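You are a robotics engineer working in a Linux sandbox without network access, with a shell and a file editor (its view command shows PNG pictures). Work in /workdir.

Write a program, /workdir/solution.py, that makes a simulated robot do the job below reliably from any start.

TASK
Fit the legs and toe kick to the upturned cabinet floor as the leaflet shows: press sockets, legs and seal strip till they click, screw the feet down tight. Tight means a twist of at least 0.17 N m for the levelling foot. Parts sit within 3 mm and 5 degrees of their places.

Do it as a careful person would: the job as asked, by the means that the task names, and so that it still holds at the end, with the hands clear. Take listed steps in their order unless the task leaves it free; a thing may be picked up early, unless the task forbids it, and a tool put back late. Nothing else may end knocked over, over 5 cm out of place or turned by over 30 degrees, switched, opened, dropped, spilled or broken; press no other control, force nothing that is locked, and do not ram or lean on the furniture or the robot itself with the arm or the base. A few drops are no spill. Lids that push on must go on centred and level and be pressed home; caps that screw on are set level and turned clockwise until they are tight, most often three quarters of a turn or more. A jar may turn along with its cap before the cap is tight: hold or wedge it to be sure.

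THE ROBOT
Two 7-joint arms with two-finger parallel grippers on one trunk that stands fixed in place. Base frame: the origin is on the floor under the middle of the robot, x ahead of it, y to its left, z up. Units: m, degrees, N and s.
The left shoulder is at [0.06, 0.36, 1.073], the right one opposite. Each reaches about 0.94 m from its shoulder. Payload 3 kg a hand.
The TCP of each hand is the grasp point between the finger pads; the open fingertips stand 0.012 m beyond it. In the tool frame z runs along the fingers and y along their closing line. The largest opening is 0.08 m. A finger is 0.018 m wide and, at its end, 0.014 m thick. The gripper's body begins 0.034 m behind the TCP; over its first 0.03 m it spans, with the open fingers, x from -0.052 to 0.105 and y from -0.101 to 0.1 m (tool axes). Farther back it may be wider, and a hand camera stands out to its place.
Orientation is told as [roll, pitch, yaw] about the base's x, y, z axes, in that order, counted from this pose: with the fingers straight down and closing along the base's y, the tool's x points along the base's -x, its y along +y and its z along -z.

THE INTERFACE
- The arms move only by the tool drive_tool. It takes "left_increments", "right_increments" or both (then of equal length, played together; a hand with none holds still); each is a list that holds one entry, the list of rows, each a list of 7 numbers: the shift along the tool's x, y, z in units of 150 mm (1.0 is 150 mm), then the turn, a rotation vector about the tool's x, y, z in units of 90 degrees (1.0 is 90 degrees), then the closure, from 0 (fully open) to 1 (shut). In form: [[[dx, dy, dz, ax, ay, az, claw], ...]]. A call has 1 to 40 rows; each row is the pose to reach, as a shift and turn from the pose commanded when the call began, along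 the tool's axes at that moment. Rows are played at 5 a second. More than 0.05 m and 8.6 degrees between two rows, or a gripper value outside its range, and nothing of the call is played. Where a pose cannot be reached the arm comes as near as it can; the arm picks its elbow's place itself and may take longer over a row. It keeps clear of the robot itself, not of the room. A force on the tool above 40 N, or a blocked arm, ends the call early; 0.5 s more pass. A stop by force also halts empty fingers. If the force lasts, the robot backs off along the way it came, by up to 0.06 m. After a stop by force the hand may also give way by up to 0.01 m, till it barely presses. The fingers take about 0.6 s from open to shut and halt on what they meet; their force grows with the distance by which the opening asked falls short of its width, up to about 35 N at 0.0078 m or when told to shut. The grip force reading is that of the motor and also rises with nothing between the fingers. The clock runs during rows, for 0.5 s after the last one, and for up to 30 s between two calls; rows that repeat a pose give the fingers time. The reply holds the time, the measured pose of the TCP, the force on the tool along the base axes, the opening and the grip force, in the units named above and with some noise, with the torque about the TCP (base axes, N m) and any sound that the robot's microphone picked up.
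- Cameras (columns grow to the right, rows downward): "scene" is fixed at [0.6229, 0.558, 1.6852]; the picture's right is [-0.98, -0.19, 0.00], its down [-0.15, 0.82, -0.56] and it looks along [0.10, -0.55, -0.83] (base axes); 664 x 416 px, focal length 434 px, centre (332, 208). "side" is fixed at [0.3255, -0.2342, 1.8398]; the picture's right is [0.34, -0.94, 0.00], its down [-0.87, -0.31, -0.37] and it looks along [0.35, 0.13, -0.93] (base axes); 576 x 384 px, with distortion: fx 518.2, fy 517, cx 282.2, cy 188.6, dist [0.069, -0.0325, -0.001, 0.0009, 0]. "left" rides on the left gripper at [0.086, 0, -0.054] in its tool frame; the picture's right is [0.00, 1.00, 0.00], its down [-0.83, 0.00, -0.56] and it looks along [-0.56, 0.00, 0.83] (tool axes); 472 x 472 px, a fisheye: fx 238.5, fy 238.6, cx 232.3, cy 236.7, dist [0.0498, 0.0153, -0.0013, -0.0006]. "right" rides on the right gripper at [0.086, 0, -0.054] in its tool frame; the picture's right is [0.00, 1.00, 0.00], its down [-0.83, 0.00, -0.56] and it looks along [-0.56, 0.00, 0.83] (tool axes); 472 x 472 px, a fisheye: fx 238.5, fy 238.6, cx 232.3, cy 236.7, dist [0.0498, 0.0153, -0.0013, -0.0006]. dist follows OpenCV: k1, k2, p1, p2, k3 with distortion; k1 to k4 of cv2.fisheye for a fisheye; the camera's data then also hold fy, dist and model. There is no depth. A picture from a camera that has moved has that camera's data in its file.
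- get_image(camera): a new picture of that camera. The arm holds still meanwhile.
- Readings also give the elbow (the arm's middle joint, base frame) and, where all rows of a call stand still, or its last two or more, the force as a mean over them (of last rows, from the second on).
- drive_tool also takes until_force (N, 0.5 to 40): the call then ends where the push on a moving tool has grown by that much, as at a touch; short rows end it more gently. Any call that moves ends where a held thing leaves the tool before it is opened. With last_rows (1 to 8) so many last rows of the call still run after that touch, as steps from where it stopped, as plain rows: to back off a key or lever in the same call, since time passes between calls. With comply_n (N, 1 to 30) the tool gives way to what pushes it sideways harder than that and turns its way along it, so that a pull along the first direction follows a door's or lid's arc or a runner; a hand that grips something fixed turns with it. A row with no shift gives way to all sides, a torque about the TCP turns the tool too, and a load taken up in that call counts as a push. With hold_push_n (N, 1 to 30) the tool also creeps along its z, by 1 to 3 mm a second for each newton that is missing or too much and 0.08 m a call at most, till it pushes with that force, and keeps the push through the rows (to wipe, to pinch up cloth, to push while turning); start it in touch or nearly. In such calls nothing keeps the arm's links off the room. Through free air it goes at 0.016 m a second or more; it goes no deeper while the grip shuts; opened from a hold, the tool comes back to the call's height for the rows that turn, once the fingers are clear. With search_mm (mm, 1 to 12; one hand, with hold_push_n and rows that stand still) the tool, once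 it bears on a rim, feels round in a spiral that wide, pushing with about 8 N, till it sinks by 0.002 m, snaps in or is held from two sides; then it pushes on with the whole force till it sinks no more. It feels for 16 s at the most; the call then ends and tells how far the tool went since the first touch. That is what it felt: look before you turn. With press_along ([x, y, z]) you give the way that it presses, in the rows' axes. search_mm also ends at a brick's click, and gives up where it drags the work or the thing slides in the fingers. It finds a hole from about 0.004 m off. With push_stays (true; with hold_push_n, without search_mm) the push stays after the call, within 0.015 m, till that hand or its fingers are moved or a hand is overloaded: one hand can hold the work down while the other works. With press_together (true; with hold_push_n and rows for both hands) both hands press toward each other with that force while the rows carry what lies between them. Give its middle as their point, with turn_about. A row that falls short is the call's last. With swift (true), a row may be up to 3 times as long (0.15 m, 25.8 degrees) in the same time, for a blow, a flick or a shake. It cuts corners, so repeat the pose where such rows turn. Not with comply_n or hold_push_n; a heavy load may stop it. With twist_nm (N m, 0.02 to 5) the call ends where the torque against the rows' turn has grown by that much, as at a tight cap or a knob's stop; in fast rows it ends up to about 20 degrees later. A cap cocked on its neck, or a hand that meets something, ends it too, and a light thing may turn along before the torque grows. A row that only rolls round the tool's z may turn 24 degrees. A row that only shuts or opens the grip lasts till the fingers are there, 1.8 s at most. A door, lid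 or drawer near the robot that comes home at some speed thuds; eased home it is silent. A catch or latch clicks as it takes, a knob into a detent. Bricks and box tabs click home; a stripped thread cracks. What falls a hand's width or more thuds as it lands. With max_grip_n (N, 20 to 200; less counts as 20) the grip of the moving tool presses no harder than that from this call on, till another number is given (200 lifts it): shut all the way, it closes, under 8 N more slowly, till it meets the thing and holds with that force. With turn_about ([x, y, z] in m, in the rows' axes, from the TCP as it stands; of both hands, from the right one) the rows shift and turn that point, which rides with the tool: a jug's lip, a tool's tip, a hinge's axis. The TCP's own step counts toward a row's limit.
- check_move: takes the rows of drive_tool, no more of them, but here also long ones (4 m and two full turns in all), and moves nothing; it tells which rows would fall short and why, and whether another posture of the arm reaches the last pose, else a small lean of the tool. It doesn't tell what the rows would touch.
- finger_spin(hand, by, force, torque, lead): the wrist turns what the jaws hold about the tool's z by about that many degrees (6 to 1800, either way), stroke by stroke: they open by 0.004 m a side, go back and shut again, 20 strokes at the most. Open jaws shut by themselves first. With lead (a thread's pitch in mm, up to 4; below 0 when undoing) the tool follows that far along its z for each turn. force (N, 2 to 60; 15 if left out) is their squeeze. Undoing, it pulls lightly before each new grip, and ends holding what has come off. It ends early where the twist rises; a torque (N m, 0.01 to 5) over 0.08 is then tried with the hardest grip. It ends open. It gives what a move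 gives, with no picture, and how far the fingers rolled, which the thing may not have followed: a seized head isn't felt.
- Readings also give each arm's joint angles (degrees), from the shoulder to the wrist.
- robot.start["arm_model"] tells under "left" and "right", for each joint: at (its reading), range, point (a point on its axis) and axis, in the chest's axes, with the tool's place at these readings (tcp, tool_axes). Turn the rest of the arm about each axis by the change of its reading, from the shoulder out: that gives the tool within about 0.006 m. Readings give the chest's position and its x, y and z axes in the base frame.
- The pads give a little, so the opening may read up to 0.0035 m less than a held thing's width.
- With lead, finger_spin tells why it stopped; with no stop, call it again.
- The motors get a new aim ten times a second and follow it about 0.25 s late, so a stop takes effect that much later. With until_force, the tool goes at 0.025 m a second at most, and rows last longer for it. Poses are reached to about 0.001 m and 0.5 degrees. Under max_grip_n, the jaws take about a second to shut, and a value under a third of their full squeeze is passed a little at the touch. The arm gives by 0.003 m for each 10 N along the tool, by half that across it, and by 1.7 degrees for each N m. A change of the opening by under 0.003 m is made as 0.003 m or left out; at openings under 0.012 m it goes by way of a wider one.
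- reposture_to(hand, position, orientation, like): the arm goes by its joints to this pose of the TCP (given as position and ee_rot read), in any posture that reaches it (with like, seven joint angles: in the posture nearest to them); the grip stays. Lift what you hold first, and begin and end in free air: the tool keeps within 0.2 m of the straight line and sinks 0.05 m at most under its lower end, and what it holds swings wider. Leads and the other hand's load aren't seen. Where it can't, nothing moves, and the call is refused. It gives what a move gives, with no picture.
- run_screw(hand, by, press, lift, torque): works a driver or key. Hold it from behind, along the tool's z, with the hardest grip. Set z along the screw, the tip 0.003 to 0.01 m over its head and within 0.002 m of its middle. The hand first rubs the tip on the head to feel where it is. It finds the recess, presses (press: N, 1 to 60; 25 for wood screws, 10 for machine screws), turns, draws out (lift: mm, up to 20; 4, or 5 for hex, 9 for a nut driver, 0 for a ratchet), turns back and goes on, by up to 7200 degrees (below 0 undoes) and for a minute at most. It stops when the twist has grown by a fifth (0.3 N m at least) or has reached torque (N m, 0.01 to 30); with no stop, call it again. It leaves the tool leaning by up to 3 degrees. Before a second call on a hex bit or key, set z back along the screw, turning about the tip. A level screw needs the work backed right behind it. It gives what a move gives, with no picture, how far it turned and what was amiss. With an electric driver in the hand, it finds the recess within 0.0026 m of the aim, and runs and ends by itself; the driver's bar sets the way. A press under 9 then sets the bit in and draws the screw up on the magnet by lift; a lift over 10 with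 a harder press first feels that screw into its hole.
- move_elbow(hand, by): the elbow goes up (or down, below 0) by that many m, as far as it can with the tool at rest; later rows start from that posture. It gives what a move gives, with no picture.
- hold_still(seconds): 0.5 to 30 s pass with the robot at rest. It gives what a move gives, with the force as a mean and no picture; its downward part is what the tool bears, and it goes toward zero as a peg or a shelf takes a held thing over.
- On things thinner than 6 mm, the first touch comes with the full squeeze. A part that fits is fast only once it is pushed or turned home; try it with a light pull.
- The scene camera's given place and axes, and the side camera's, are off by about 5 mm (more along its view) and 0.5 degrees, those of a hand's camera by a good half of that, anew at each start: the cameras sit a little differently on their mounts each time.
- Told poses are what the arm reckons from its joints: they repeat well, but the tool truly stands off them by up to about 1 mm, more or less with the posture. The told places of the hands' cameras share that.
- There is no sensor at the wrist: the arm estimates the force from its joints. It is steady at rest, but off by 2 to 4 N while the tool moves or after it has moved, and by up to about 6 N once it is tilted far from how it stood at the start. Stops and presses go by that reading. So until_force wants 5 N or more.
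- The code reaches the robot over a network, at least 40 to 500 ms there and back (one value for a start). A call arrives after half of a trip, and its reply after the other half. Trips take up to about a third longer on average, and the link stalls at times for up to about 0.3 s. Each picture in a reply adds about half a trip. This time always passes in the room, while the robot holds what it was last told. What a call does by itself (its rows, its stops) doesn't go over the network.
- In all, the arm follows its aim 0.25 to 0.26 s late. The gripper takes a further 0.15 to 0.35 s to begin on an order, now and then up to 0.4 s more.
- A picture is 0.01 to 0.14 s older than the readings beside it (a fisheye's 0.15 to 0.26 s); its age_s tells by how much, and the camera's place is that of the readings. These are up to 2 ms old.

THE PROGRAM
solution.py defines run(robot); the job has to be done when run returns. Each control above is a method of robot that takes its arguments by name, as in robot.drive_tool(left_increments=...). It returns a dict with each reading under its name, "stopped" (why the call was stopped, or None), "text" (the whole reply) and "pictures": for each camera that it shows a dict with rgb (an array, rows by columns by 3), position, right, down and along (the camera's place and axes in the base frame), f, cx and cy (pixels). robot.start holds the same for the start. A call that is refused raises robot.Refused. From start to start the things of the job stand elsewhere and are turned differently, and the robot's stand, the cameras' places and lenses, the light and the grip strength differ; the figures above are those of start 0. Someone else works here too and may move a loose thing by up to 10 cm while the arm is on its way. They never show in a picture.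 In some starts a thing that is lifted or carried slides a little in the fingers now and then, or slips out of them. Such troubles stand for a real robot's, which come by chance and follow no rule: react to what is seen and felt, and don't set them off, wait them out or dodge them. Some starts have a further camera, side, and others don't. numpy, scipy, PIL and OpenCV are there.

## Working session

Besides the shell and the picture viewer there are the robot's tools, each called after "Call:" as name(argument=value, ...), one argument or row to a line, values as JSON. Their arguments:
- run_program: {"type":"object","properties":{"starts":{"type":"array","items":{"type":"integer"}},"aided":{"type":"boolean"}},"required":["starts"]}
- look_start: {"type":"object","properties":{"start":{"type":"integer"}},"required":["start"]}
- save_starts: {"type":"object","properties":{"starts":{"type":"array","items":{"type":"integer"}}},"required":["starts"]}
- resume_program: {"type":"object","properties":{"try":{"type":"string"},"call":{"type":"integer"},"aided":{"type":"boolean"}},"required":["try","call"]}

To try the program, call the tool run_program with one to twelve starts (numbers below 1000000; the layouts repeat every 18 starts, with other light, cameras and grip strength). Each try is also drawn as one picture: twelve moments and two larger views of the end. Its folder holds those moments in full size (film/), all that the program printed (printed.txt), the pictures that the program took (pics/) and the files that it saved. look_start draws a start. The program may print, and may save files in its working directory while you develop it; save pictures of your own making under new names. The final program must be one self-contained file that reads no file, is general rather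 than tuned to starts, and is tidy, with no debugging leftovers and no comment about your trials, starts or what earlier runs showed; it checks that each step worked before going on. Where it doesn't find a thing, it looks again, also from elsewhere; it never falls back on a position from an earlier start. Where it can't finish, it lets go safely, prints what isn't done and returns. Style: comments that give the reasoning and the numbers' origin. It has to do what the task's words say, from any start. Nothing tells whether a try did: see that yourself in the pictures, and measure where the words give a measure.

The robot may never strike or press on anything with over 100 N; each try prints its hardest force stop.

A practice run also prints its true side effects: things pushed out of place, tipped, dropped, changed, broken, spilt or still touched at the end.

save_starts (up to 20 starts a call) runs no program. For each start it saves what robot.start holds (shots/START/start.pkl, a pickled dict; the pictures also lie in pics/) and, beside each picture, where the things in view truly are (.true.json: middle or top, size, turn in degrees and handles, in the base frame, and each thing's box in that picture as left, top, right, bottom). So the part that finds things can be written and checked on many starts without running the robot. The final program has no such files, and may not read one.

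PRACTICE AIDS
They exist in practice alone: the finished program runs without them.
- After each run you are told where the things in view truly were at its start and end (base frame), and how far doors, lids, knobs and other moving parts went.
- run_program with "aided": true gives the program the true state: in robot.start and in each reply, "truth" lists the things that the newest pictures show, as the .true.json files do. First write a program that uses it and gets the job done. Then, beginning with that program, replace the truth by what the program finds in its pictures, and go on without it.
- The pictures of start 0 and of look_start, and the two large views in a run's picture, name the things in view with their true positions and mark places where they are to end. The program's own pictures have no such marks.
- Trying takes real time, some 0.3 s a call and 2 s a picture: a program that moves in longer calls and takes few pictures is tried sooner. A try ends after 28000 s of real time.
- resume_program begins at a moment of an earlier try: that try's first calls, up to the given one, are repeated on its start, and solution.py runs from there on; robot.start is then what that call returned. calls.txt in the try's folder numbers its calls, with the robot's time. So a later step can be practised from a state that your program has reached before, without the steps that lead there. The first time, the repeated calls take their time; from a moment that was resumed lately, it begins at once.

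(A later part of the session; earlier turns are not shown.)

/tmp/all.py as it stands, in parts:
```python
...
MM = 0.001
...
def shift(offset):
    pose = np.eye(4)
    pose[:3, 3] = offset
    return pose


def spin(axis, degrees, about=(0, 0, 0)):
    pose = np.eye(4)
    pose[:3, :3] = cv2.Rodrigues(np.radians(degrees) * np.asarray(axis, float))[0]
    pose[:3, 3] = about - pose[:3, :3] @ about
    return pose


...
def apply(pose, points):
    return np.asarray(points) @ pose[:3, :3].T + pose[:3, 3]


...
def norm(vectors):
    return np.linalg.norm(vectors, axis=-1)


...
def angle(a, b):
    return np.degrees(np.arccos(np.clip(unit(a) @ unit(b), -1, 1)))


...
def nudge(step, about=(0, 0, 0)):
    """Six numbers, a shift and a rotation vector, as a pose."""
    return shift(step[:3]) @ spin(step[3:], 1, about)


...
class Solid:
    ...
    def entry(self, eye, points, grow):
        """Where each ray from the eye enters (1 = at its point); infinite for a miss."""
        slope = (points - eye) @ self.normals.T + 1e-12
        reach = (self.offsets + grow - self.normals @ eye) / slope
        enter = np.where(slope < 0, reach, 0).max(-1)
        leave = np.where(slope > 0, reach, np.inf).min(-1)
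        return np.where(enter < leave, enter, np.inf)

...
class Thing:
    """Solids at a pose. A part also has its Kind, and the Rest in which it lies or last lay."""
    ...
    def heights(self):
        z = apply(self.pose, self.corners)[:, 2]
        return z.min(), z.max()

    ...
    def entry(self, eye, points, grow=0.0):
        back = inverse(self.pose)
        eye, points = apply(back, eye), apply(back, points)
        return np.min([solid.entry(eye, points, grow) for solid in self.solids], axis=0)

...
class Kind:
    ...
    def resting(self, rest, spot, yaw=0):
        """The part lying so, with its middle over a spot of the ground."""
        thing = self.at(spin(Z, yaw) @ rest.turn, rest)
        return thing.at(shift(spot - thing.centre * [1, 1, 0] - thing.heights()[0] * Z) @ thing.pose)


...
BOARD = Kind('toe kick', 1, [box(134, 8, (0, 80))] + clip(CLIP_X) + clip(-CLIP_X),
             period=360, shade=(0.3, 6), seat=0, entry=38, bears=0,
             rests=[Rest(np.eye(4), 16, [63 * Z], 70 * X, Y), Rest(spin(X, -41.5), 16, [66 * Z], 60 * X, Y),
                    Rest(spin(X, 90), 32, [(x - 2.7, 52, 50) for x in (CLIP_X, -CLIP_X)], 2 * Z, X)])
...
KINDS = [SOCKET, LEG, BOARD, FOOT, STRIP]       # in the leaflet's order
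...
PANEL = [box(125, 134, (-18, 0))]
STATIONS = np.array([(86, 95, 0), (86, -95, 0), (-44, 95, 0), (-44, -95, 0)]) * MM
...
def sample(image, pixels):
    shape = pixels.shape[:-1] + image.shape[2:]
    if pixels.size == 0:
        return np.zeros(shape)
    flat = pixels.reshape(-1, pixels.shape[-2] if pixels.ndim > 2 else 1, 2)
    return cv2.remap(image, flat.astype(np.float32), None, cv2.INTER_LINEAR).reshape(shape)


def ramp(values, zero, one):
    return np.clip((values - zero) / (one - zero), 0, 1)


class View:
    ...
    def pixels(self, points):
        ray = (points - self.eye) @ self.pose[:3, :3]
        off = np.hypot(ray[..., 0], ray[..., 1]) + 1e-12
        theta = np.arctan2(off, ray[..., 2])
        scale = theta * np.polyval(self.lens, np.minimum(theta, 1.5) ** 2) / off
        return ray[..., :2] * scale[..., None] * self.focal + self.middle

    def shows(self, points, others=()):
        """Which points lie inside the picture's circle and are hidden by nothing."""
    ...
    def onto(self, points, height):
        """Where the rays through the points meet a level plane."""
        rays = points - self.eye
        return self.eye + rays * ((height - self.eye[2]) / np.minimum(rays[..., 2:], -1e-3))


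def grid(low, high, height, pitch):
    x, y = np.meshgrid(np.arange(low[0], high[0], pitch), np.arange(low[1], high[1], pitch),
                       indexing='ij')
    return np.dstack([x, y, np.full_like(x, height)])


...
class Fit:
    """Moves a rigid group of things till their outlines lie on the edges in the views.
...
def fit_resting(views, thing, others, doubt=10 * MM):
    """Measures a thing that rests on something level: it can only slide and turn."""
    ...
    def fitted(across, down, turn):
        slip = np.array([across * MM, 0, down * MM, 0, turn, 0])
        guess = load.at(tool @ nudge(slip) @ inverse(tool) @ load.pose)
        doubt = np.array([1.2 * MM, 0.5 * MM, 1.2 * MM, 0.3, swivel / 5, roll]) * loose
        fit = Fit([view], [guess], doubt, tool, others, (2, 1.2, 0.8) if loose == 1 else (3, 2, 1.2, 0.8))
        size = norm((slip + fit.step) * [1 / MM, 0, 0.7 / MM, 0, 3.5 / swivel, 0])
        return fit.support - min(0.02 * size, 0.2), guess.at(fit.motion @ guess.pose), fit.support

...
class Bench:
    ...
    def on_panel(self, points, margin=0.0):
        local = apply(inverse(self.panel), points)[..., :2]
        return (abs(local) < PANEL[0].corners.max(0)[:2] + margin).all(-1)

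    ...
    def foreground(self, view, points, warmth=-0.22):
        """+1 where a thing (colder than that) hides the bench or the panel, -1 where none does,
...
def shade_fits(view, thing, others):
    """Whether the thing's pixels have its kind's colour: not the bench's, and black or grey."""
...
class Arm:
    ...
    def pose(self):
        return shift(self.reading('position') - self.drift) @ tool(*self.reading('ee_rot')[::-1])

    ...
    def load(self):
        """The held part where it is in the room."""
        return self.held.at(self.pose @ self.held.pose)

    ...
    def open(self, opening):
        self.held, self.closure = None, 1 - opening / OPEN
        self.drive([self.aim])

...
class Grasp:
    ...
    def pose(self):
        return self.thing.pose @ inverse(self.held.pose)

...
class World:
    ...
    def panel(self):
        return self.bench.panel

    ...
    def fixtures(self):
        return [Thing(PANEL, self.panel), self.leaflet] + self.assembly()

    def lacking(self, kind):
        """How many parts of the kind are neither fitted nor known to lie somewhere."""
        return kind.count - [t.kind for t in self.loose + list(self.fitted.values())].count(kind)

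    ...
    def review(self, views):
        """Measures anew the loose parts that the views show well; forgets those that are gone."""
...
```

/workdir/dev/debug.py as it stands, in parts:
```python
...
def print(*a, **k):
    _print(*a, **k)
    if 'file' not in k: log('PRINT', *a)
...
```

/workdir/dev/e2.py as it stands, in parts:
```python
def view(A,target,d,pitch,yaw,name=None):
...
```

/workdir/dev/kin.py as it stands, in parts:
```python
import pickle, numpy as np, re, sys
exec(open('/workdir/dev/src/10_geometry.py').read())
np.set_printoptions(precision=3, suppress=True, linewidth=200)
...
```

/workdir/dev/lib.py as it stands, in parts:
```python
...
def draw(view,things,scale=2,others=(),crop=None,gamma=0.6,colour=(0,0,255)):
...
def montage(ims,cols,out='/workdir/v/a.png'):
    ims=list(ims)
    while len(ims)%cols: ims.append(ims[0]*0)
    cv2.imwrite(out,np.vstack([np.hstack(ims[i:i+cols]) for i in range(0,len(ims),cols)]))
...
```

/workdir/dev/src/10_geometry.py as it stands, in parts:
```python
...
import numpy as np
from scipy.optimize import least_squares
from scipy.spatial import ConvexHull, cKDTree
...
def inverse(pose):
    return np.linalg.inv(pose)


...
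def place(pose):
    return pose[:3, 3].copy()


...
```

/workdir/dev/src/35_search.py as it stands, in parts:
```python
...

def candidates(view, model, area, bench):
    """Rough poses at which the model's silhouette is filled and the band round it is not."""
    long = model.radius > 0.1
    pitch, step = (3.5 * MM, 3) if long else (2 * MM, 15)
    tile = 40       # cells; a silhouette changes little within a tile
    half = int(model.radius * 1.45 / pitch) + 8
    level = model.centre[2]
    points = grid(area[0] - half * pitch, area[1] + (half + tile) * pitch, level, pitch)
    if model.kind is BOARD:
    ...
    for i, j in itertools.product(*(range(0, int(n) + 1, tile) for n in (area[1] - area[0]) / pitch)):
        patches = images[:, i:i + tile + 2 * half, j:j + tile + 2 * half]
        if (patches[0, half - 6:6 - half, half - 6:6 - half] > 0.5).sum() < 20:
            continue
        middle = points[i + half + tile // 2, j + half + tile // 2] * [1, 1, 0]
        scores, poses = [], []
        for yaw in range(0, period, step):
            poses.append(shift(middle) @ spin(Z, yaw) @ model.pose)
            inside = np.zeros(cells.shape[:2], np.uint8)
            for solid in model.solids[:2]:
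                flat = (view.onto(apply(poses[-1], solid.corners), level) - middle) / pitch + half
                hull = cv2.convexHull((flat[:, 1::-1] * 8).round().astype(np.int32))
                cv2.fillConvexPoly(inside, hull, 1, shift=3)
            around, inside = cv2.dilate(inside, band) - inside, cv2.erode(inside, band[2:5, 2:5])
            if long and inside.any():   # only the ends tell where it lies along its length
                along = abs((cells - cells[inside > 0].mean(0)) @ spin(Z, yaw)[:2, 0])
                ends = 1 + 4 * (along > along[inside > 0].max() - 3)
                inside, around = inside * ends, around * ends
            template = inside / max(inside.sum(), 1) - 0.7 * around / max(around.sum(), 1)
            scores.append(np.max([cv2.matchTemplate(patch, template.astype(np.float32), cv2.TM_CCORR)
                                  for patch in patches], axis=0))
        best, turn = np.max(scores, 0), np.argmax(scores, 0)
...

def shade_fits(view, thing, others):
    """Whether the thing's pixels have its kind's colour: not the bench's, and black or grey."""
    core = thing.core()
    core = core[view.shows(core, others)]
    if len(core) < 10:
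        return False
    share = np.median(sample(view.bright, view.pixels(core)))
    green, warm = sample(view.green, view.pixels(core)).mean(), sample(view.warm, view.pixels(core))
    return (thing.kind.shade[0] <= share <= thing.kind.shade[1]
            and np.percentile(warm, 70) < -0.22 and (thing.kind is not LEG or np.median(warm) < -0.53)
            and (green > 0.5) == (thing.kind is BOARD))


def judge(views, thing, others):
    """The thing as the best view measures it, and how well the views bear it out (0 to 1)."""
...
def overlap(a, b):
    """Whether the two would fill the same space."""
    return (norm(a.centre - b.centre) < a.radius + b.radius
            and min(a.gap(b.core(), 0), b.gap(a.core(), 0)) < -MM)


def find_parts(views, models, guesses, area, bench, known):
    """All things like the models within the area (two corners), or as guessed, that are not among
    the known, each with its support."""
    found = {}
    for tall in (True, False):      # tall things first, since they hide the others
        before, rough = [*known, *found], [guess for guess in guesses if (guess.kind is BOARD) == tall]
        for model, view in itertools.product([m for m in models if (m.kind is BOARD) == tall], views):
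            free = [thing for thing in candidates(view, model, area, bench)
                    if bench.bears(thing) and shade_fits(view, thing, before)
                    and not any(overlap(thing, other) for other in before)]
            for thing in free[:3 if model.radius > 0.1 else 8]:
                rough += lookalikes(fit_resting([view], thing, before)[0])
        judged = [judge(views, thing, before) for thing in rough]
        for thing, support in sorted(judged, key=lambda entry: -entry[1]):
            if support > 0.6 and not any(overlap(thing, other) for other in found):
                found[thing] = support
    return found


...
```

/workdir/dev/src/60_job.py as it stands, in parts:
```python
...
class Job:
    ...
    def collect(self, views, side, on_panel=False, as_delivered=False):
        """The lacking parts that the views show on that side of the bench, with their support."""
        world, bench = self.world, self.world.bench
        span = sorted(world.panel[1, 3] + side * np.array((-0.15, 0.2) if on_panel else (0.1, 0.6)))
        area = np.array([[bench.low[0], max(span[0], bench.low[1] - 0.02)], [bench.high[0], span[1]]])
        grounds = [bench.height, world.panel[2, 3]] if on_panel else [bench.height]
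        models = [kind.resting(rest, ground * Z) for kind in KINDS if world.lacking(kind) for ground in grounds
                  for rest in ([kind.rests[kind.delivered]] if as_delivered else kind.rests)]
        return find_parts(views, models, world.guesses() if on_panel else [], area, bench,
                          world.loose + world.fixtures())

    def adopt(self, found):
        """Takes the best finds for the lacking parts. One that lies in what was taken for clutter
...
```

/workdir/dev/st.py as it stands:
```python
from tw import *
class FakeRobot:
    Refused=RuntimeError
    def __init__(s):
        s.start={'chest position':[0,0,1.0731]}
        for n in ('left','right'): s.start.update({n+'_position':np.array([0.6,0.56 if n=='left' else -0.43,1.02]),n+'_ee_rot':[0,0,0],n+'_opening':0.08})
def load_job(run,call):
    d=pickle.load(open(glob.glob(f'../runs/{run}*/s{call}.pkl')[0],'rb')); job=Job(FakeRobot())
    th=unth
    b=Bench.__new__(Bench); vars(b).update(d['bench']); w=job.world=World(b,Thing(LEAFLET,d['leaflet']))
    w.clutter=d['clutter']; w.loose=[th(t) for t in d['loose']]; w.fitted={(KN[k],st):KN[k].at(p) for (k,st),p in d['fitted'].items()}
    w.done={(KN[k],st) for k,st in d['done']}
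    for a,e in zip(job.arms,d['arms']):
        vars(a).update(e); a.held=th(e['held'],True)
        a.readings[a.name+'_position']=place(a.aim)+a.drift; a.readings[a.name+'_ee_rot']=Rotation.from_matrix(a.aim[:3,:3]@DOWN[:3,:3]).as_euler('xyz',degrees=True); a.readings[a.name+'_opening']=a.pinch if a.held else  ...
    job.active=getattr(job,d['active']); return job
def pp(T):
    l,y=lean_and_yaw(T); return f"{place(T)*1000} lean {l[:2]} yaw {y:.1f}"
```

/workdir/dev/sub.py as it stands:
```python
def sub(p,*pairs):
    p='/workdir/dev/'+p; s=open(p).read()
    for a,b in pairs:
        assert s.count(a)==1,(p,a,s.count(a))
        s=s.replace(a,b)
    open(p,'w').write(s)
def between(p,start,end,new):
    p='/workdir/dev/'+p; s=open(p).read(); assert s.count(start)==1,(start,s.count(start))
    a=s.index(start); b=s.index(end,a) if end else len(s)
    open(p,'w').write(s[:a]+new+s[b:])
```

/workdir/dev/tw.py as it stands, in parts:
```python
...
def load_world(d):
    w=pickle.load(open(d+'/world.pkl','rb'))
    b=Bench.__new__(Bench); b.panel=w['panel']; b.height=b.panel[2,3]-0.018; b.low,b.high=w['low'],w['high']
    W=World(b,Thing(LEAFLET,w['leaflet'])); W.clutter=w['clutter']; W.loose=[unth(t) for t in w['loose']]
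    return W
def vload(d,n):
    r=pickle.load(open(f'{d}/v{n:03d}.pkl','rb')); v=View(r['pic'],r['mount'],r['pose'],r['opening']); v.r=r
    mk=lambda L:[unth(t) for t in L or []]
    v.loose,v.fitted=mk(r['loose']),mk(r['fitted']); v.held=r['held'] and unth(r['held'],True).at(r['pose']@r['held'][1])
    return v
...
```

```bash
cd /workdir/dev; cat > t41.py <<'EOF'
from tw import *
from scipy.ndimage import uniform_filter
import time

def silhouette(view, thing, corner, pitch, shape):
    """The cells of a level grid that the thing's main solids cover in the view."""
    covered = np.zeros(shape, np.uint8)
    for solid in thing.solids[:2]:
        flat = (view.onto(apply(thing.pose, solid.corners), corner[2]) - corner) / pitch
        cv2.fillConvexPoly(covered, cv2.convexHull((flat[:, 1::-1] * 8).round().astype(np.int32)), 1, shift=3)
    return covered


class Patches:
    """A view as a map of the bench: +1 where it has a kind's colour, -1 where it shows bare
    ground, 0 where a known thing is in the way."""
    PITCH = 2.5 * MM

    def __init__(self, view, kind, bench, known):
        points = grid(view.eye - 0.45, view.eye + 0.45, bench.height, self.PITCH)
        self.view, self.corner, pixels = view, points[0, 0], view.pixels(points)
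        bright, green = sample(view.bright, pixels), sample(view.green, pixels)
        votes = (2 * green - 1) * view.shows(points) if kind is BOARD else bench.foreground(view, points)
        votes[(votes > 0) & ((bright < kind.shade[0]) | (bright > kind.shade[1]) | ((green > 0.5) != (kind is BOARD)))] = -0.3
        self.votes = votes.astype(np.float32)
        hidden = np.any([self.covered(thing) for thing in known if thing.solids is not PANEL], axis=0)
        hidden = cv2.dilate(hidden.astype(np.uint8), np.ones((3, 3))) > 0
        self.votes[hidden & ((votes < 0) | (kind is not BOARD))] = 0

    def covered(self, thing):
        return silhouette(self.view, thing, self.corner, self.PITCH, self.votes.shape)

    def under(self, thing):
        covered = self.covered(thing)
        return cv2.mean(self.votes, covered)[0] * cv2.countNonZero(covered)

    def at(self, points):
        return sample(self.votes, (self.view.onto(points, self.corner[2]) - self.corner)[..., 1::-1] / self.PITCH)


def settled(thing):
    kind = thing.kind
    ways = [(thing.pose @ spin(Z, turn), rest) for turn in range(0, 360, kind.period or 3) for rest in kind.rests]
    return kind.at(*max(ways, key=lambda way: way[0][2, :3] @ way[1].turn[2, :3]))


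def find_tumbled(views, kind, bench, known, clutter, dbg=False):
    maps = [Patches(view, kind, bench, known) for view in views]
    model, random, found = kind.at(np.eye(4)), np.random.default_rng(0), {}
    points = np.array([grid(bench.low, bench.high, bench.height + height * MM, 6 * MM) for height in range(6, 120, 6)])
    votes = np.array([[patches.at(level) for level in points] for patches in maps])
    filled = (votes > -0.2).all(0) & ((votes > 0.5).sum(0) >= 2)
    filled &= (points[..., 2] > bench.panel[2, 3]) | ~bench.on_panel(points)
    filled[filled] = cKDTree(clutter).query(points[filled])[0] > 6 * MM
    density = uniform_filter(filled.astype(float), 5, mode='constant')

    def score(thing):
        sunk = max(bench.height - thing.heights()[0], 0)
        return sum(patches.under(thing) for patches in maps) * (1 - sunk / 0.03)

    for _ in range(3):
        if density.max() < 0.25:
            break
        near = norm(points - points[density == density.max()][0]) < 1.3 * model.radius
        seed = points[near & filled].mean(0)
        if dbg: print('seed', (seed*1000).round(), density.max().round(2))
        density[near] = 0
        things = [model.at(shift(seed) @ spin(turn, 1) @ shift(-model.solids[0].centre if kind is BOARD else -model.local_centre))
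                  for turn in Rotation.random(400, random_state=0).as_rotvec(degrees=True)]
        ranked = [(score(thing), thing) for thing in things]
        for count, steps in ((30, np.geomspace(1, 0.4, 50)), (10, np.geomspace(0.6, 0.1, 120))):
            ranked = sorted(ranked, key=lambda entry: -entry[0])[:count]
            for i, size in itertools.product(range(count), steps):
                thing = ranked[i][1]
                step = random.normal(size=6) * ([0.003 + model.radius / 20] * 3 + [8] * 3) * size
                thing = thing.at(nudge(step, thing.centre) @ thing.pose)
                ranked[i] = max(ranked[i], (score(thing), thing), key=lambda entry: entry[0])
        ranked.sort(key=lambda entry: -entry[0])
        things = [thing for _, thing in ranked]
        if model.radius > 0.1:
            middle = model.solids[0].centre
            things = [thing.at(thing.pose @ spin(axis, 180, middle)) for thing in things[:3] for axis in (0 * X, X, Y, Z)]
        for thing in things:
            fit = Fit(views, [thing], [8 * MM] * 3 + [15] * 3, shift(thing.centre), known, (6, 5, 4, 3, 2, 1.2, 0.8))
            thing = settled(thing.at(fit.motion @ thing.pose))
            sh = [shade_fits(view, thing, known) for view in views]
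            if dbg: print('  ', (thing.centre*1000).round(), f'tilt {angle(thing.pose[:3,2],Z):.0f} sup {fit.support:.2f} seen {fit.seen:.2f} fill {score(thing):.0f}/{ranked[0][0]:.0f}', sh)
            if fit.seen > 0.3 and any(sh):
                found[thing] = fit.support
    return found

def setting(d,ns):
    W=load_world(d); V=[vload(d,n) for n in ns]; W.bench.panel=V[0].r['panel']
    return W,V,V[0].loose+[Thing(PANEL,W.panel),W.leaflet]+V[0].fitted
if __name__=='__main__':
    d=glob.glob('../runs/'+sys.argv[1])[0]; n=int(sys.argv[3]); kind=[k for k in KINDS if k.name.startswith(sys.argv[2])][0]
    W,V,known=setting(d,range(n,n+3)); t=time.time()
    f=find_tumbled(V,kind,W.bench,known,W.clutter,True); print(time.time()-t)
    b=[max(f,key=f.get)] if f else []
    montage([draw(v,b,1,known) for v in V],3)
EOF
python3 t41.py 029_start23 toe 66; python3 t41.py 029_start24 foot 134 ; python3 t41.py 029_start26 socket 25
```

```text
seed [ 724. -288.  768.] 1.0
   [ 917. -409.  687.] tilt 113 sup 0.05 seen 0.58 fill 31480/31700 [np.False_, np.False_, np.False_]
   [ 879. -378.  699.] tilt 69 sup 0.06 seen 0.62 fill 31793/31700 [np.False_, np.False_, np.False_]
   [ 917. -409.  687.] tilt 67 sup 0.04 seen 0.58 fill 31533/31700 [np.False_, np.False_, np.False_]
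   [ 881. -378.  699.] tilt 111 sup 0.08 seen 0.60 fill 31326/31700 [np.False_, np.False_, np.False_]
   [ 825. -422.  730.] tilt 109 sup 0.14 seen 0.53 fill 28729/31700 [np.False_, np.False_, False]
   [ 857. -462.  716.] tilt 75 sup 0.15 seen 0.51 fill 29398/31700 [np.False_, np.False_, False]
   [ 823. -425.  726.] tilt 73 sup 0.14 seen 0.58 fill 29482/31700 [np.False_, np.False_, False]
   [ 857. -461.  716.] tilt 105 sup 0.12 seen 0.52 fill 29496/31700 [np.False_, np.False_, False]
   [ 881. -411.  706.] tilt 70 sup 0.18 seen 0.54 fill 27953/31700 [np.False_, np.False_, np.False_]
   [ 858. -374.  725.] tilt 109 sup 0.16 seen 0.55 fill 27910/31700 [np.False_, np.False_, np.False_]
   [ 883. -410.  706.] tilt 111 sup 0.18 seen 0.52 fill 28021/31700 [np.False_, np.False_, np.False_]
   [ 861. -374.  724.] tilt 72 sup 0.15 seen 0.55 fill 28606/31700 [np.False_, np.False_, np.False_]
seed [ 736. -266.  773.] 0.74
   [ 855. -370.  729.] tilt 117 sup 0.13 seen 0.58 fill 28804/29478 [np.False_, np.False_, np.False_]
   [ 891. -403.  714.] tilt 65 sup 0.10 seen 0.54 fill 28447/29478 [np.False_, np.False_, np.False_]
   [ 860. -370.  729.] tilt 66 sup 0.11 seen 0.56 fill 28454/29478 [np.False_, np.False_, np.False_]
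   [ 891. -400.  716.] tilt 113 sup 0.11 seen 0.55 fill 28221/29478 [np.False_, np.False_, np.False_]
   [ 879. -416.  706.] tilt 107 sup 0.17 seen 0.52 fill 28482/29478 [np.False_, np.False_, np.False_]
   [ 859. -377.  723.] tilt 72 sup 0.16 seen 0.55 fill 28914/29478 [np.False_, np.False_, np.False_]
   [ 881. -415.  707.] tilt 71 sup 0.16 seen 0.52 fill 28641/29478 [np.False_, np.False_, np.False_]
   [ 858. -379.  721.] tilt 105 sup 0.17 seen 0.55 fill 28276/29478 [np.False_, np.False_, np.False_]
   [ 893. -371.  728.] tilt 114 sup 0.10 seen 0.61 fill 25431/29478 [np.False_, np.False_, np.False_]
   [ 843. -357.  737.] tilt 66 sup 0.08 seen 0.59 fill 25979/29478 [np.False_, np.False_, np.False_]
   [ 894. -369.  729.] tilt 65 sup 0.12 seen 0.61 fill 24937/29478 [np.False_, np.False_, np.False_]
   [ 842. -358.  736.] tilt 114 sup 0.13 seen 0.64 fill 24393/29478 [np.False_, np.False_, np.False_]
16.00888967514038
seed [640. -37. 757.] 0.3
   [631. -38. 749.] tilt 73 sup 0.48 seen 0.45 fill 256/262 [np.True_, np.True_, np.True_]
   [633. -28. 749.] tilt 86 sup 0.33 seen 0.36 fill 251/262 [np.True_, np.True_, False]
   [633. -29. 751.] tilt 86 sup 0.33 seen 0.38 fill 250/262 [np.True_, np.True_, False]
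   [630. -31. 745.] tilt 73 sup 0.28 seen 0.38 fill 252/262 [np.True_, np.True_, False]
   [631. -26. 750.] tilt 72 sup 0.39 seen 0.30 fill 238/262 [np.True_, np.True_, False]
   [632. -27. 746.] tilt 84 sup 0.31 seen 0.31 fill 246/262 [np.True_, np.True_, False]
   [629. -36. 744.] tilt 69 sup 0.36 seen 0.36 fill 251/262 [np.True_, np.True_, False]
   [635. -29. 750.] tilt 79 sup 0.35 seen 0.41 fill 247/262 [np.True_, np.True_, False]
   [634. -30. 750.] tilt 135 sup 0.44 seen 0.33 fill 241/262 [np.True_, np.True_, False]
   [635. -31. 754.] tilt 133 sup 0.39 seen 0.41 fill 247/262 [np.True_, np.True_, False]
seed [805. -52. 742.] 0.27
   [818. -51. 742.] tilt 49 sup 0.50 seen 0.20 fill 380/383 [False, np.True_, False]
   [814. -59. 749.] tilt 111 sup 0.48 seen 0.27 fill 365/383 [False, np.True_, False]
   [812. -59. 748.] tilt 107 sup 0.60 seen 0.28 fill 352/383 [False, np.True_, False]
   [818. -54. 746.] tilt 43 sup 0.77 seen 0.24 fill 328/383 [False, np.True_, False]
   [814. -58. 749.] tilt 47 sup 0.55 seen 0.28 fill 366/383 [False, np.True_, False]
   [819. -52. 746.] tilt 61 sup 0.62 seen 0.19 fill 311/383 [False, np.True_, False]
   [815. -55. 749.] tilt 54 sup 0.67 seen 0.24 fill 337/383 [False, np.True_, False]
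   [815. -63. 749.] tilt 102 sup 0.75 seen 0.25 fill 351/383 [False, np.True_, False]
   [813. -62. 755.] tilt 119 sup 0.73 seen 0.24 fill 363/383 [False, np.True_, False]
   [814. -59. 752.] tilt 33 sup 0.69 seen 0.28 fill 352/383 [False, np.True_, False]
seed [ 635. -140.  774.] 0.26
   [ 623. -152.  798.] tilt 97 sup 0.41 seen 0.53 fill 172/185 [np.True_, np.False_, np.True_]
   [ 618. -140.  794.] tilt 94 sup 0.38 seen 0.56 fill 168/185 [np.True_, np.False_, np.True_]
   [ 619. -141.  794.] tilt 89 sup 0.40 seen 0.55 fill 174/185 [np.True_, np.False_, np.True_]
   [ 616. -137.  782.] tilt 85 sup 0.39 seen 0.53 fill 154/185 [np.True_, np.False_, np.False_]
   [ 625. -150.  779.] tilt 79 sup 0.25 seen 0.40 fill 176/185 [np.True_, np.False_, np.True_]
   [ 625. -150.  777.] tilt 75 sup 0.28 seen 0.41 fill 172/185 [np.True_, np.False_, np.True_]
   [ 618. -146.  795.] tilt 128 sup 0.29 seen 0.53 fill 145/185 [np.True_, np.False_, False]
   [ 622. -141.  782.] tilt 105 sup 0.33 seen 0.34 fill 173/185 [False, np.False_, False]
   [ 626. -147.  776.] tilt 105 sup 0.35 seen 0.32 fill 167/185 [np.False_, np.False_, False]
   [ 620. -144.  775.] tilt 47 sup 0.37 seen 0.43 fill 168/185 [np.True_, np.True_, np.True_]
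7.3023521900177
seed [704. 391. 749.] 1.0
   [703. 393. 747.] tilt 28 sup 0.91 seen 1.00 fill 1505/1568 [np.True_, np.True_, np.True_]
   [703. 393. 746.] tilt 28 sup 0.87 seen 1.00 fill 1488/1568 [np.True_, np.True_, np.True_]
   [703. 393. 747.] tilt 28 sup 0.90 seen 1.00 fill 1486/1568 [np.True_, np.True_, np.True_]
   [703. 393. 747.] tilt 27 sup 0.88 seen 1.00 fill 1523/1568 [np.True_, np.True_, np.True_]
   [703. 393. 746.] tilt 28 sup 0.87 seen 1.00 fill 1482/1568 [np.True_, np.True_, np.True_]
   [703. 393. 747.] tilt 28 sup 0.88 seen 1.00 fill 1509/1568 [np.True_, np.True_, np.True_]
   [703. 393. 747.] tilt 28 sup 0.91 seen 1.00 fill 1491/1568 [np.True_, np.True_, np.True_]
   [703. 393. 748.] tilt 21 sup 0.82 seen 1.00 fill 1539/1568 [np.True_, np.True_, np.True_]
   [704. 395. 744.] tilt 136 sup 0.64 seen 1.00 fill 1256/1568 [np.True_, np.True_, np.True_]
   [704. 396. 740.] tilt 147 sup 0.76 seen 1.00 fill 1129/1568 [np.True_, np.True_, np.True_]
seed [702. 384. 767.] 0.74
   [703. 393. 747.] tilt 28 sup 0.88 seen 1.00 fill 1515/1555 [np.True_, np.True_, np.True_]
   [704. 393. 747.] tilt 20 sup 0.79 seen 1.00 fill 1507/1555 [np.True_, np.True_, np.True_]
   [703. 393. 747.] tilt 28 sup 0.90 seen 1.00 fill 1510/1555 [np.True_, np.True_, np.True_]
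   [703. 393. 748.] tilt 23 sup 0.84 seen 1.00 fill 1538/1555 [np.True_, np.True_, np.True_]
   [704. 396. 741.] tilt 146 sup 0.76 seen 1.00 fill 1139/1555 [np.True_, np.True_, np.True_]
   [703. 396. 740.] tilt 147 sup 0.80 seen 1.00 fill 1125/1555 [np.True_, np.True_, np.True_]
   [703. 396. 741.] tilt 143 sup 0.77 seen 1.00 fill 1118/1555 [np.True_, np.True_, np.True_]
   [704. 395. 744.] tilt 132 sup 0.64 seen 1.00 fill 1269/1555 [np.True_, np.True_, np.True_]
   [703. 396. 740.] tilt 145 sup 0.80 seen 1.00 fill 1112/1555 [np.True_, np.True_, np.True_]
   [704. 395. 741.] tilt 147 sup 0.76 seen 1.00 fill 1166/1555 [np.True_, np.True_, np.True_]
seed [821. -40. 745.] 0.5
   [823. -29. 763.] tilt 88 sup 0.28 seen 0.93 fill 511/552 [np.False_, np.True_, np.True_]
   [821. -22. 765.] tilt 86 sup 0.27 seen 1.00 fill 528/552 [np.False_, np.True_, np.True_]
   [823. -31. 762.] tilt 85 sup 0.33 seen 0.93 fill 513/552 [np.False_, np.True_, np.True_]
   [820. -21. 752.] tilt 75 sup 0.26 seen 0.78 fill 462/552 [np.True_, np.True_, np.True_]
   [823. -33. 760.] tilt 87 sup 0.32 seen 0.84 fill 497/552 [np.False_, np.True_, np.True_]
   [822. -34. 761.] tilt 88 sup 0.32 seen 0.83 fill 464/552 [np.False_, np.True_, np.True_]
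   [820. -32. 756.] tilt 75 sup 0.22 seen 0.76 fill 492/552 [np.True_, np.True_, np.True_]
   [821. -36. 754.] tilt 78 sup 0.25 seen 0.78 fill 497/552 [np.True_, np.True_, np.True_]
   [823. -38. 752.] tilt 67 sup 0.31 seen 0.85 fill 507/552 [np.True_, np.True_, np.True_]
   [822. -35. 754.] tilt 68 sup 0.32 seen 0.85 fill 505/552 [np.True_, np.True_, np.True_]
7.608863353729248
```

```bash
cd /workdir/dev; python3 - <<'EOF'
from sub import *
sub('t41.py',("* (1 - sunk / 0.03)","- sunk / MM * 2e5 * model.radius ** 2 / 20"))
EOF
python3 t41.py 029_start23 toe 66 | cut -c1-80; cp ../v/a.png /tmp/a1.png;  python3 t41.py 029_start24 foot 134 >/dev/null; python3 -c "
import cv2,numpy as np
cv2.imwrite('/workdir/v/a.png',np.vstack([cv2.imread('/tmp/a1.png'),cv2.imread('/workdir/v/a.png')]))"
```

```text
seed [ 724. -288.  768.] 1.0
   [ 737. -291.  781.] tilt 68 sup 0.79 seen 0.80 fill 8049/8319 [np.True_, np.T
   [ 722. -278.  735.] tilt 112 sup 0.84 seen 0.73 fill 1493/8319 [np.True_, np.
   [ 737. -291.  781.] tilt 112 sup 0.71 seen 0.82 fill 8011/8319 [np.True_, np.
   [ 722. -278.  735.] tilt 68 sup 0.77 seen 0.72 fill 3025/8319 [np.True_, np.T
   [ 737. -291.  781.] tilt 68 sup 0.78 seen 0.80 fill 8047/8319 [np.True_, np.T
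   [ 722. -278.  735.] tilt 112 sup 0.83 seen 0.73 fill 1485/8319 [np.True_, np.
   [ 737. -291.  781.] tilt 112 sup 0.71 seen 0.82 fill 8009/8319 [np.True_, np.
   [ 722. -278.  735.] tilt 68 sup 0.77 seen 0.72 fill 2998/8319 [np.True_, np.T
   [ 737. -291.  781.] tilt 68 sup 0.79 seen 0.80 fill 8053/8319 [np.True_, np.T
   [ 722. -278.  735.] tilt 112 sup 0.83 seen 0.73 fill 1494/8319 [np.True_, np.
   [ 737. -291.  781.] tilt 112 sup 0.71 seen 0.82 fill 8009/8319 [np.True_, np.
   [ 722. -278.  735.] tilt 68 sup 0.77 seen 0.72 fill 3018/8319 [np.True_, np.T
seed [ 736. -266.  773.] 0.74
   [ 737. -291.  781.] tilt 68 sup 0.79 seen 0.80 fill 8043/8208 [np.True_, np.T
   [ 722. -278.  735.] tilt 112 sup 0.84 seen 0.73 fill 1480/8208 [np.True_, np.
   [ 737. -291.  781.] tilt 112 sup 0.71 seen 0.82 fill 8014/8208 [np.True_, np.
   [ 722. -278.  735.] tilt 68 sup 0.77 seen 0.72 fill 2996/8208 [np.True_, np.T
   [ 737. -291.  781.] tilt 112 sup 0.71 seen 0.82 fill 8004/8208 [np.True_, np.
   [ 722. -278.  735.] tilt 68 sup 0.77 seen 0.72 fill 3016/8208 [np.True_, np.T
   [ 737. -291.  781.] tilt 68 sup 0.79 seen 0.80 fill 8020/8208 [np.True_, np.T
   [ 722. -278.  735.] tilt 112 sup 0.84 seen 0.73 fill 1504/8208 [np.True_, np.
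   [ 737. -291.  781.] tilt 68 sup 0.78 seen 0.80 fill 8051/8208 [np.True_, np.T
   [ 722. -278.  735.] tilt 112 sup 0.84 seen 0.73 fill 1495/8208 [np.True_, np.
   [ 737. -291.  781.] tilt 112 sup 0.71 seen 0.82 fill 8011/8208 [np.True_, np.
   [ 722. -278.  735.] tilt 68 sup 0.77 seen 0.72 fill 3026/8208 [np.True_, np.T
16.108328342437744
```

View /workdir/v/a.png

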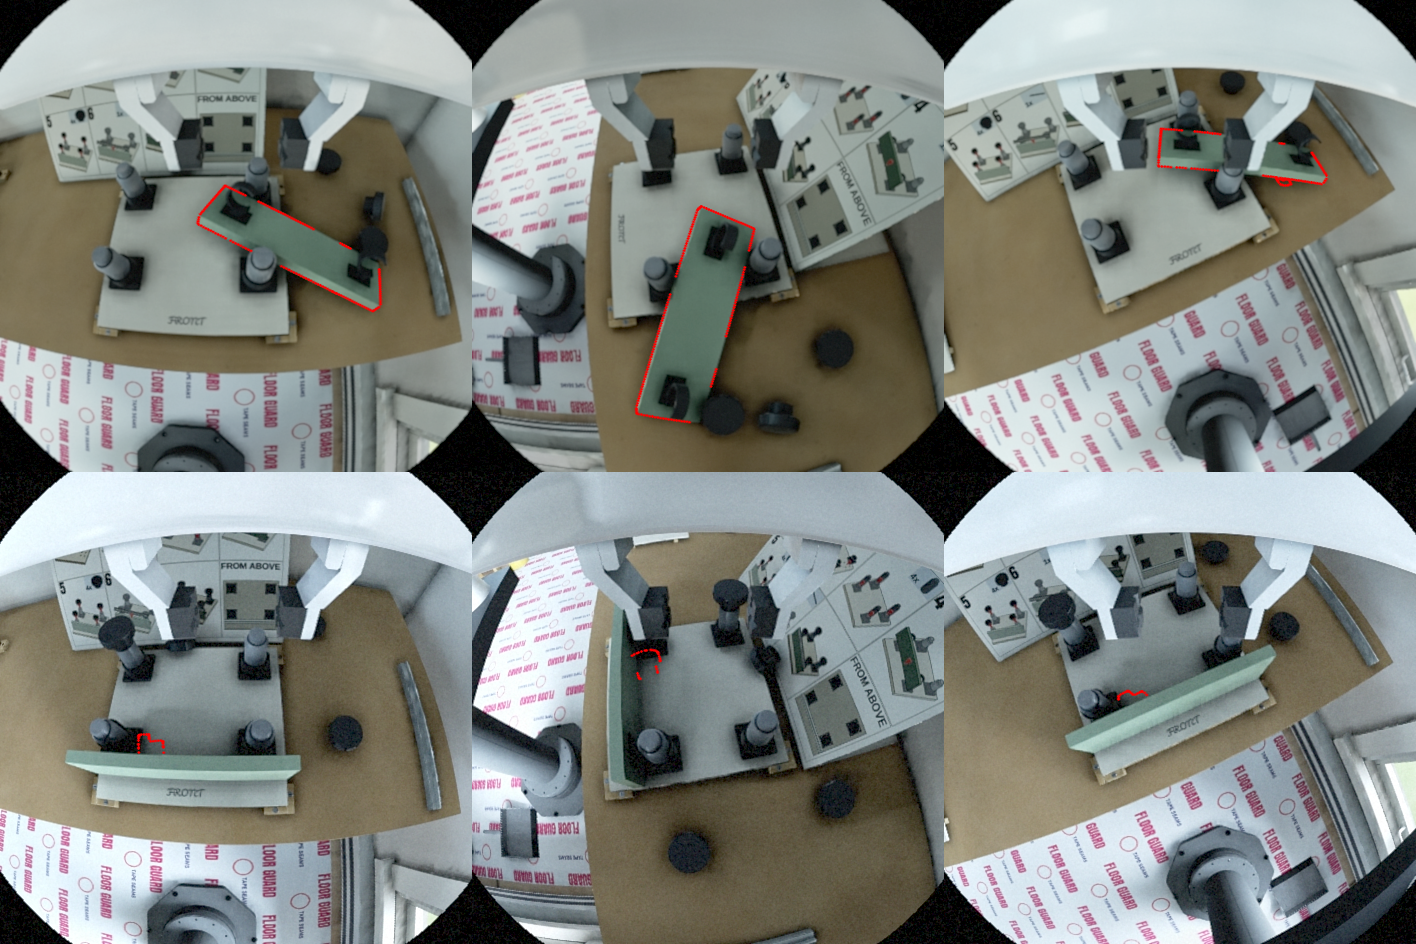

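```bash
cd /workdir/dev; cp -r src /tmp/src_029; python3 - <<'EOF'
from sub import *
p='src/35_search.py'
sub(p,('''def candidates(view, model, area, bench):''','''def silhouette(view, thing, corner, pitch, shape):
    """The cells of a level grid that the thing's main solids cover in the view."""
    covered = np.zeros(shape, np.uint8)
    for solid in thing.solids[:2]:
        cells = (view.onto(apply(thing.pose, solid.corners), corner[2]) - corner) / pitch
        cv2.fillConvexPoly(covered, cv2.convexHull((cells[:, 1::-1] * 8).round().astype(np.int32)), 1, shift=3)
    return covered


def candidates(view, model, area, bench):'''),
('''            inside = np.zeros(cells.shape[:2], np.uint8)
            for solid in model.solids[:2]:
                flat = (view.onto(apply(poses[-1], solid.corners), level) - middle) / pitch + half
                hull = cv2.convexHull((flat[:, 1::-1] * 8).round().astype(np.int32))
                cv2.fillConvexPoly(inside, hull, 1, shift=3)
''','''            inside = silhouette(view, model.at(poses[-1]), points[i + tile // 2, j + tile // 2], pitch,
                                cells.shape[:2])
'''),
('''def shade_fits(view, thing, others):''','''class Patches:
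    """A view as a map of the bench: +1 where it has a kind's colour, below 0 where it has another,
    0 where the hand or a known thing is in the way."""
    PITCH = 2.5 * MM

    def __init__(self, view, kind, bench, known):
        points = grid(view.eye - 0.45, view.eye + 0.45, bench.height, self.PITCH)
        self.view, self.corner = view, points[0, 0]
        bright, green = (sample(image, view.pixels(points)) for image in (view.bright, view.green))
        votes = (2 * green - 1) * view.shows(points) if kind is BOARD else bench.foreground(view, points)
        unlike = (bright < kind.shade[0]) | (bright > kind.shade[1]) | ((green > 0.5) != (kind is BOARD))
        self.votes = np.where(unlike, np.minimum(votes, -0.3 * abs(votes)), votes).astype(np.float32)
        hidden = np.max([self.covered(thing) for thing in known if thing.solids is not PANEL], axis=0)
        self.votes[(cv2.dilate(hidden, np.ones((3, 3))) > 0) & ((self.votes < 0) | (kind is not BOARD))] = 0

    def covered(self, thing):
        return silhouette(self.view, thing, self.corner, self.PITCH, self.votes.shape)

    def under(self, thing):
        """The area of the right colour that the thing covers, less that of the wrong one."""
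        covered = self.covered(thing)
        return cv2.mean(self.votes, covered)[0] * cv2.countNonZero(covered) * self.PITCH ** 2

    def at(self, points):
        cells = (self.view.onto(points, self.corner[2]) - self.corner) / self.PITCH
        return sample(self.votes, cells[..., 1::-1])


def cover_patches(maps, model, middle, ground):
    """Poses near a point in which the model covers its colour best: a random search that starts
    from 400 orientations, which leaves no gap over 20 degrees for parts as symmetric as these."""
    def scored(pose):
        thing = model.at(pose)
        sunk = max(ground - thing.heights()[0], 0)
        return sum(patches.under(thing) for patches in maps) - 2 * sunk * model.radius, thing

    random = np.random.default_rng(0)
    ranked = [scored(nudge(np.r_[middle, turn]) @ shift(-model.solids[0].centre))
              for turn in Rotation.random(400, random).as_rotvec(degrees=True)]
    for count, sizes in ((30, np.geomspace(1, 0.4, 50)), (8, np.geomspace(0.6, 0.1, 120))):
        ranked = sorted(ranked, key=lambda entry: -entry[0])[:count]
        for i, size in itertools.product(range(count), sizes):
            step = random.normal(size=6) * size * np.repeat([3 * MM + model.radius / 20, 8], 3)
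            tried = scored(nudge(step, ranked[i][1].centre) @ ranked[i][1].pose)
            ranked[i] = max(ranked[i], tried, key=lambda entry: entry[0])
    return [thing for _, thing in sorted(ranked, key=lambda entry: -entry[0])]


def nearest_rest(thing):
    """The same part, turned within its symmetry so that it lies most like one of its rests."""
    ways = [(thing.pose @ spin(Z, turn), rest) for rest in thing.kind.rests
            for turn in range(0, 360, thing.kind.period or 3)]
    return thing.kind.at(*max(ways, key=lambda way: way[0][2, :3] @ way[1].turn[2, :3]))


def tumbled(views, kind, area, bench, known):
    """Poses for parts that lie anyhow, as on an edge or across others. They are sought where the
    views together leave room for something of the kind's colour."""
    maps, model = [Patches(view, kind, bench, known) for view in views], kind.at(np.eye(4))
    points = np.array([grid(*area, bench.height + height * MM, 6 * MM) for height in range(6, 120, 6)])
    votes = np.array([[patches.at(level) for level in points] for patches in maps])
    filled = (votes > -0.2).all(0) & ((votes > 0.5).sum(0) >= 2)
    density = uniform_filter(filled.astype(float), 5, mode='constant')
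    for _ in range(kind.count):
        if density.max() < 0.25:
            break
        near = norm(points - points[density == density.max()][0]) < 1.3 * model.radius
        density[near] = 0
        things = cover_patches(maps, model, points[near & filled].mean(0), bench.height)
        if model.radius > 0.1:      # these have the same silhouette when turned over
            things = [thing.at(thing.pose @ spin(axis, 180, model.solids[0].centre))
                      for thing in things[:2] for axis in (0 * X, X, Y, Z)]
        for thing in things:
            fit = Fit(views, [thing], np.repeat([8 * MM, 15], 3), shift(thing.centre), known,
                      (6, 5, 4, 3, 2, 1.2, 0.8))
            thing = thing.at(fit.motion @ thing.pose)
            if thing.heights()[0] > bench.height - 4 * MM and not any(overlap(thing, t) for t in known):
                yield nearest_rest(thing)


def clips_seen(view, thing, others):
    """From -1 to 1: whether it is black where a toe kick has its clips. Outlines miss those."""
    clips = apply(thing.pose, [solid.centre for solid in thing.solids[1:]])
    seen = view.shows(clips, [Thing(thing.solids[:1], thing.pose), *others])
    return (thing.kind is BOARD) * np.mean(seen * ramp(sample(view.bright, view.pixels(clips)), 0.9, 0.5) * 2 - seen)


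def shade_fits(view, thing, others):'''),
('''def find_parts(views, models, guesses, area, bench, known):
    """All things like the models within the area (two corners), or as guessed, that are not among
    the known, each with its support."""''','''def find_parts(views, models, guesses, area, bench, known, anyhow):
    """All things like the models within the area (two corners), or as guessed, that are not among
    the known, each with its support. Those of the kinds in `anyhow` may lie in any way."""'''),
('''        for thing, support in sorted(judged, key=lambda entry: -entry[1]):
            if support > 0.6''','''        for kind in (kind for kind in anyhow if (kind is BOARD) == tall):
            for thing in tumbled(views, kind, area, bench, before):     # so free a fit flatters
                judged.append((thing, judge(views, thing, before)[1] - 0.08))
        judged.sort(key=lambda entry: -entry[1] - 0.2 * sum(clips_seen(view, entry[0], before) for view in views))
        for thing, support in judged:
            if support > 0.6'''))
sub('src/10_geometry.py',('from scipy.optimize','from scipy.ndimage import uniform_filter\nfrom scipy.optimize'))
sub('src/60_job.py',('''        models = [kind.resting(rest, ground * Z) for kind in KINDS if world.lacking(kind) for ground in grounds
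''','''        kinds = [kind for kind in KINDS if world.lacking(kind)]
        models = [kind.resting(rest, ground * Z) for kind in kinds for ground in grounds
'''),('''                          world.loose + world.fixtures())

    def adopt''','''                          world.loose + world.fixtures(), [] if as_delivered else kinds)

    def adopt'''))
EOF
cat > t42.py <<'EOF'
# the whole search on saved rounds, against the truth
from st import *
import time
from multiprocessing import Pool
cv2.setNumThreads(1)
def one(a):
    d,ns,t=a
    V=[vload(d,n) for n in ns]; job=Job(FakeRobot()); W=job.world=load_world(d); W.bench.panel=V[0].r['panel']; W.loose=V[0].loose
    W.fitted={}
    for f in V[0].fitted:
        st=None if f.kind.count==1 else int(norm(apply(W.panel,STATIONS)[:,:2]-place(f.pose)[:2]).argmin())
        W.fitted[f.kind,st]=f.at(inverse(W.panel)@f.pose)
    t0=time.process_time(); W.review(V)
    side=1 if V[0].r['name']=='left' else -1
    onp=abs(V[0].r['pose'][1,3]-W.panel[1,3])<0.12
    F=job.collect(V,side,onp); T=[x for v in V for x in v.r['truth'] or []]
    s=f"{d[-11:]} v{ns[0]} {'P' if onp else 'S'} true {t['name'].split()[-1]} {(np.array(t['centre'])*1000).round().astype(int)} t{t['tilt']} {time.process_time()-t0:.0f}s:"; hit=False
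    for th,sup in F.items():
        c=[x for x in T if NAMES.get(x['name']) is th.kind]; x=min(c,key=lambda x:norm(th.centre-x['centre'])) if c else None
        e=norm(th.centre-x['centre'])*1000 if x else 999; tilt=angle(th.pose[:3,2],Z); dt=abs(tilt-x['tilt']) if x else 0
        free=min(abs(tilt-angle(r.turn[:3,2],Z)) for r in th.kind.rests)>0.01
        ok=e<6 and dt<8; hit|=ok and norm(np.array(x['centre'])-t['centre'])<0.005
        s+=f" [{'ok' if ok else 'BAD'}{'*' if free else ''} {th.kind.name} {sup:.2f}"+(f" {(th.centre*1000).round().astype(int)} e{e:.0f} t{tilt:.0f}" if not ok or free else '')+']'
    return ('HIT ' if hit else 'miss ')+s
if __name__=='__main__':
    cases=pickle.load(open('cases.pkl','rb')); jobs=[]
    for d,t,R,odd in cases:
        if sys.argv[1]=='odd' and odd or sys.argv[1]=='rest' and not odd:
            jobs+=[(d,ns,t) for ns in R[:int(sys.argv[2])]]
    with Pool(2) as p:
        for r in p.imap(one,jobs): print(r,flush=True)
EOF
OMP_NUM_THREADS=1 timeout 570 python3 t42.py odd 3
```

```text
miss /027_start7 v56 S true leg [ 540 -383  739] t84 20s: [ok foot 0.81]
HIT /027_start7 v56 S true foot [ 589 -373  745] t84 20s: [ok foot 0.81]
miss 029_start23 v66 P true board [ 736 -292  782] t68 46s:
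HIT 029_start23 v69 S true board [ 736 -292  782] t68 37s: [ok* toe kick 0.80 [ 737 -291  781] e1 t68] [ok foot 0.89] [ok foot 0.78]
HIT 029_start23 v72 P true board [ 736 -292  782] t68 34s: [ok* toe kick 0.74 [ 737 -291  781] e2 t68]
HIT 029_start24 v87 P true board [631 -85 792] t13 28s: [ok* toe kick 0.77 [631 -85 792] e1 t13]
HIT 029_start24 v90 P true board [631 -85 792] t13 28s: [ok* toe kick 0.67 [631 -86 792] e1 t13]
miss 029_start24 v93 S true board [631 -85 792] t13 10s:
HIT 029_start24 v134 P true foot [823 -58 750] t140 26s: [ok* foot 0.80 [826 -56 748] e4 t142]
miss 029_start24 v137 P true foot [823 -58 750] t140 27s:
miss 029_start24 v140 S true foot [823 -58 750] t140 19s:
HIT 029_start26 v25 S true socket [704 393 747] t28 47s: [ok leg 0.95] [ok* socket 0.83 [703 393 747] e1 t28]
HIT 029_start26 v32 S true socket [704 393 747] t28 23s: [ok* socket 0.85 [704 393 747] e1 t28]
miss 029_start26 v43 P true socket [704 393 747] t28 20s:
HIT 029_start26 v69 S true socket [705 395 747] t28 22s: [ok* socket 0.85 [704 395 747] e1 t28]
HIT 029_start26 v73 S true socket [705 395 747] t28 20s: [ok* socket 0.88 [704 395 747] e1 t27]
HIT 029_start26 v77 S true socket [705 395 747] t28 23s: [ok* socket 0.86 [704 395 747] e1 t27]
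miss 029_start27 v65 P true board [ 624 -178  765] t28 18s:
miss 029_start27 v68 P true board [ 624 -178  765] t28 18s:
miss 029_start27 v71 S true board [ 624 -178  765] t28 7s:
miss 029_start29 v68 P true board [629 -84 800] t16 22s:
miss 029_start29 v71 P true board [629 -84 800] t16 25s:
miss 029_start29 v74 S true board [629 -84 800] t16 9s:
```

```bash
cd /workdir/dev; cat > t43.py <<'EOF'
from tw import *
ims=[]
for a in sys.argv[1:]:
    r,k,n=a.split(':'); d=glob.glob('../runs/'+r)[0]; n=int(n); kind=[x for x in KINDS if x.name.startswith(k)][0]
    W=load_world(d); V=[vload(d,i) for i in range(n,n+3)]; W.bench.panel=V[0].r['panel']; W.loose=V[0].loose
    W.fitted={i:f.at(inverse(W.panel)@f.pose) for i,f in enumerate(V[0].fitted)}; W.review(V); known=W.loose+W.fixtures()
    G=tumbled.__globals__; ov=G['overlap']
    def o(a,b):
        r=ov(a,b)
        if r: print('   overlap',(a.centre*1000).round(),b.kind and b.kind.name,(b.centre*1000).round())
        return r
    G['overlap']=o
    best=None
    for t in tumbled(V,kind,np.array([W.bench.low,W.bench.high]),W.bench,known):
        s=judge(V,t,known)[1]; c=sum(clips_seen(v,t,known) for v in V)
        print(a,(t.centre*1000).round(),f'tilt {angle(t.pose[:3,2],Z):.0f} sup {s:.2f} clips {c:.2f}',[(round(f.support,2),round(f.seen,2),bool(shade_fits(v,t,known))) for v in V for f in [fit_resting([v],t,known)[1]]])
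        if best is None or s+0.2*c>best[0]: best=s+0.2*c,t
    G['overlap']=ov
    ims+=[draw(v,[best[1]] if best else [],1,known) for v in V]
montage(ims,3)
EOF
python3 t43.py 029_start27:toe:65 029_start29:toe:68 029_start23:toe:66 | cut -c1-170
```

```text
   overlap [ 583. -160.  788.] foot [ 560. -284.  736.]
   overlap [ 622. -178.  765.] foot [ 560. -284.  736.]
   overlap [ 583. -160.  788.] foot [ 560. -284.  736.]
   overlap [ 626. -179.  765.] foot [ 560. -284.  736.]
   overlap [ 622. -178.  765.] foot [ 560. -284.  736.]
   overlap [ 583. -160.  788.] foot [ 560. -284.  736.]
   overlap [ 623. -178.  765.] foot [ 560. -284.  736.]
   overlap [ 583. -160.  788.] foot [ 560. -284.  736.]
   overlap [632. -86. 777.] None [688. -85. 729.]
   overlap [586. -86. 767.] None [688. -85. 729.]
   overlap [631. -86. 775.] None [688. -85. 729.]
   overlap [586. -85. 767.] None [688. -85. 729.]
   overlap [633. -85. 779.] None [688. -85. 729.]
   overlap [586. -86. 767.] None [688. -85. 729.]
   overlap [631. -86. 775.] None [688. -85. 729.]
   overlap [586. -85. 767.] None [688. -85. 729.]
   overlap [ 737. -291.  781.] foot [ 721. -399.  736.]
   overlap [ 737. -291.  781.] foot [ 721. -399.  736.]
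   overlap [ 737. -291.  781.] foot [ 721. -399.  736.]
   overlap [ 737. -291.  781.] foot [ 721. -399.  736.]
```

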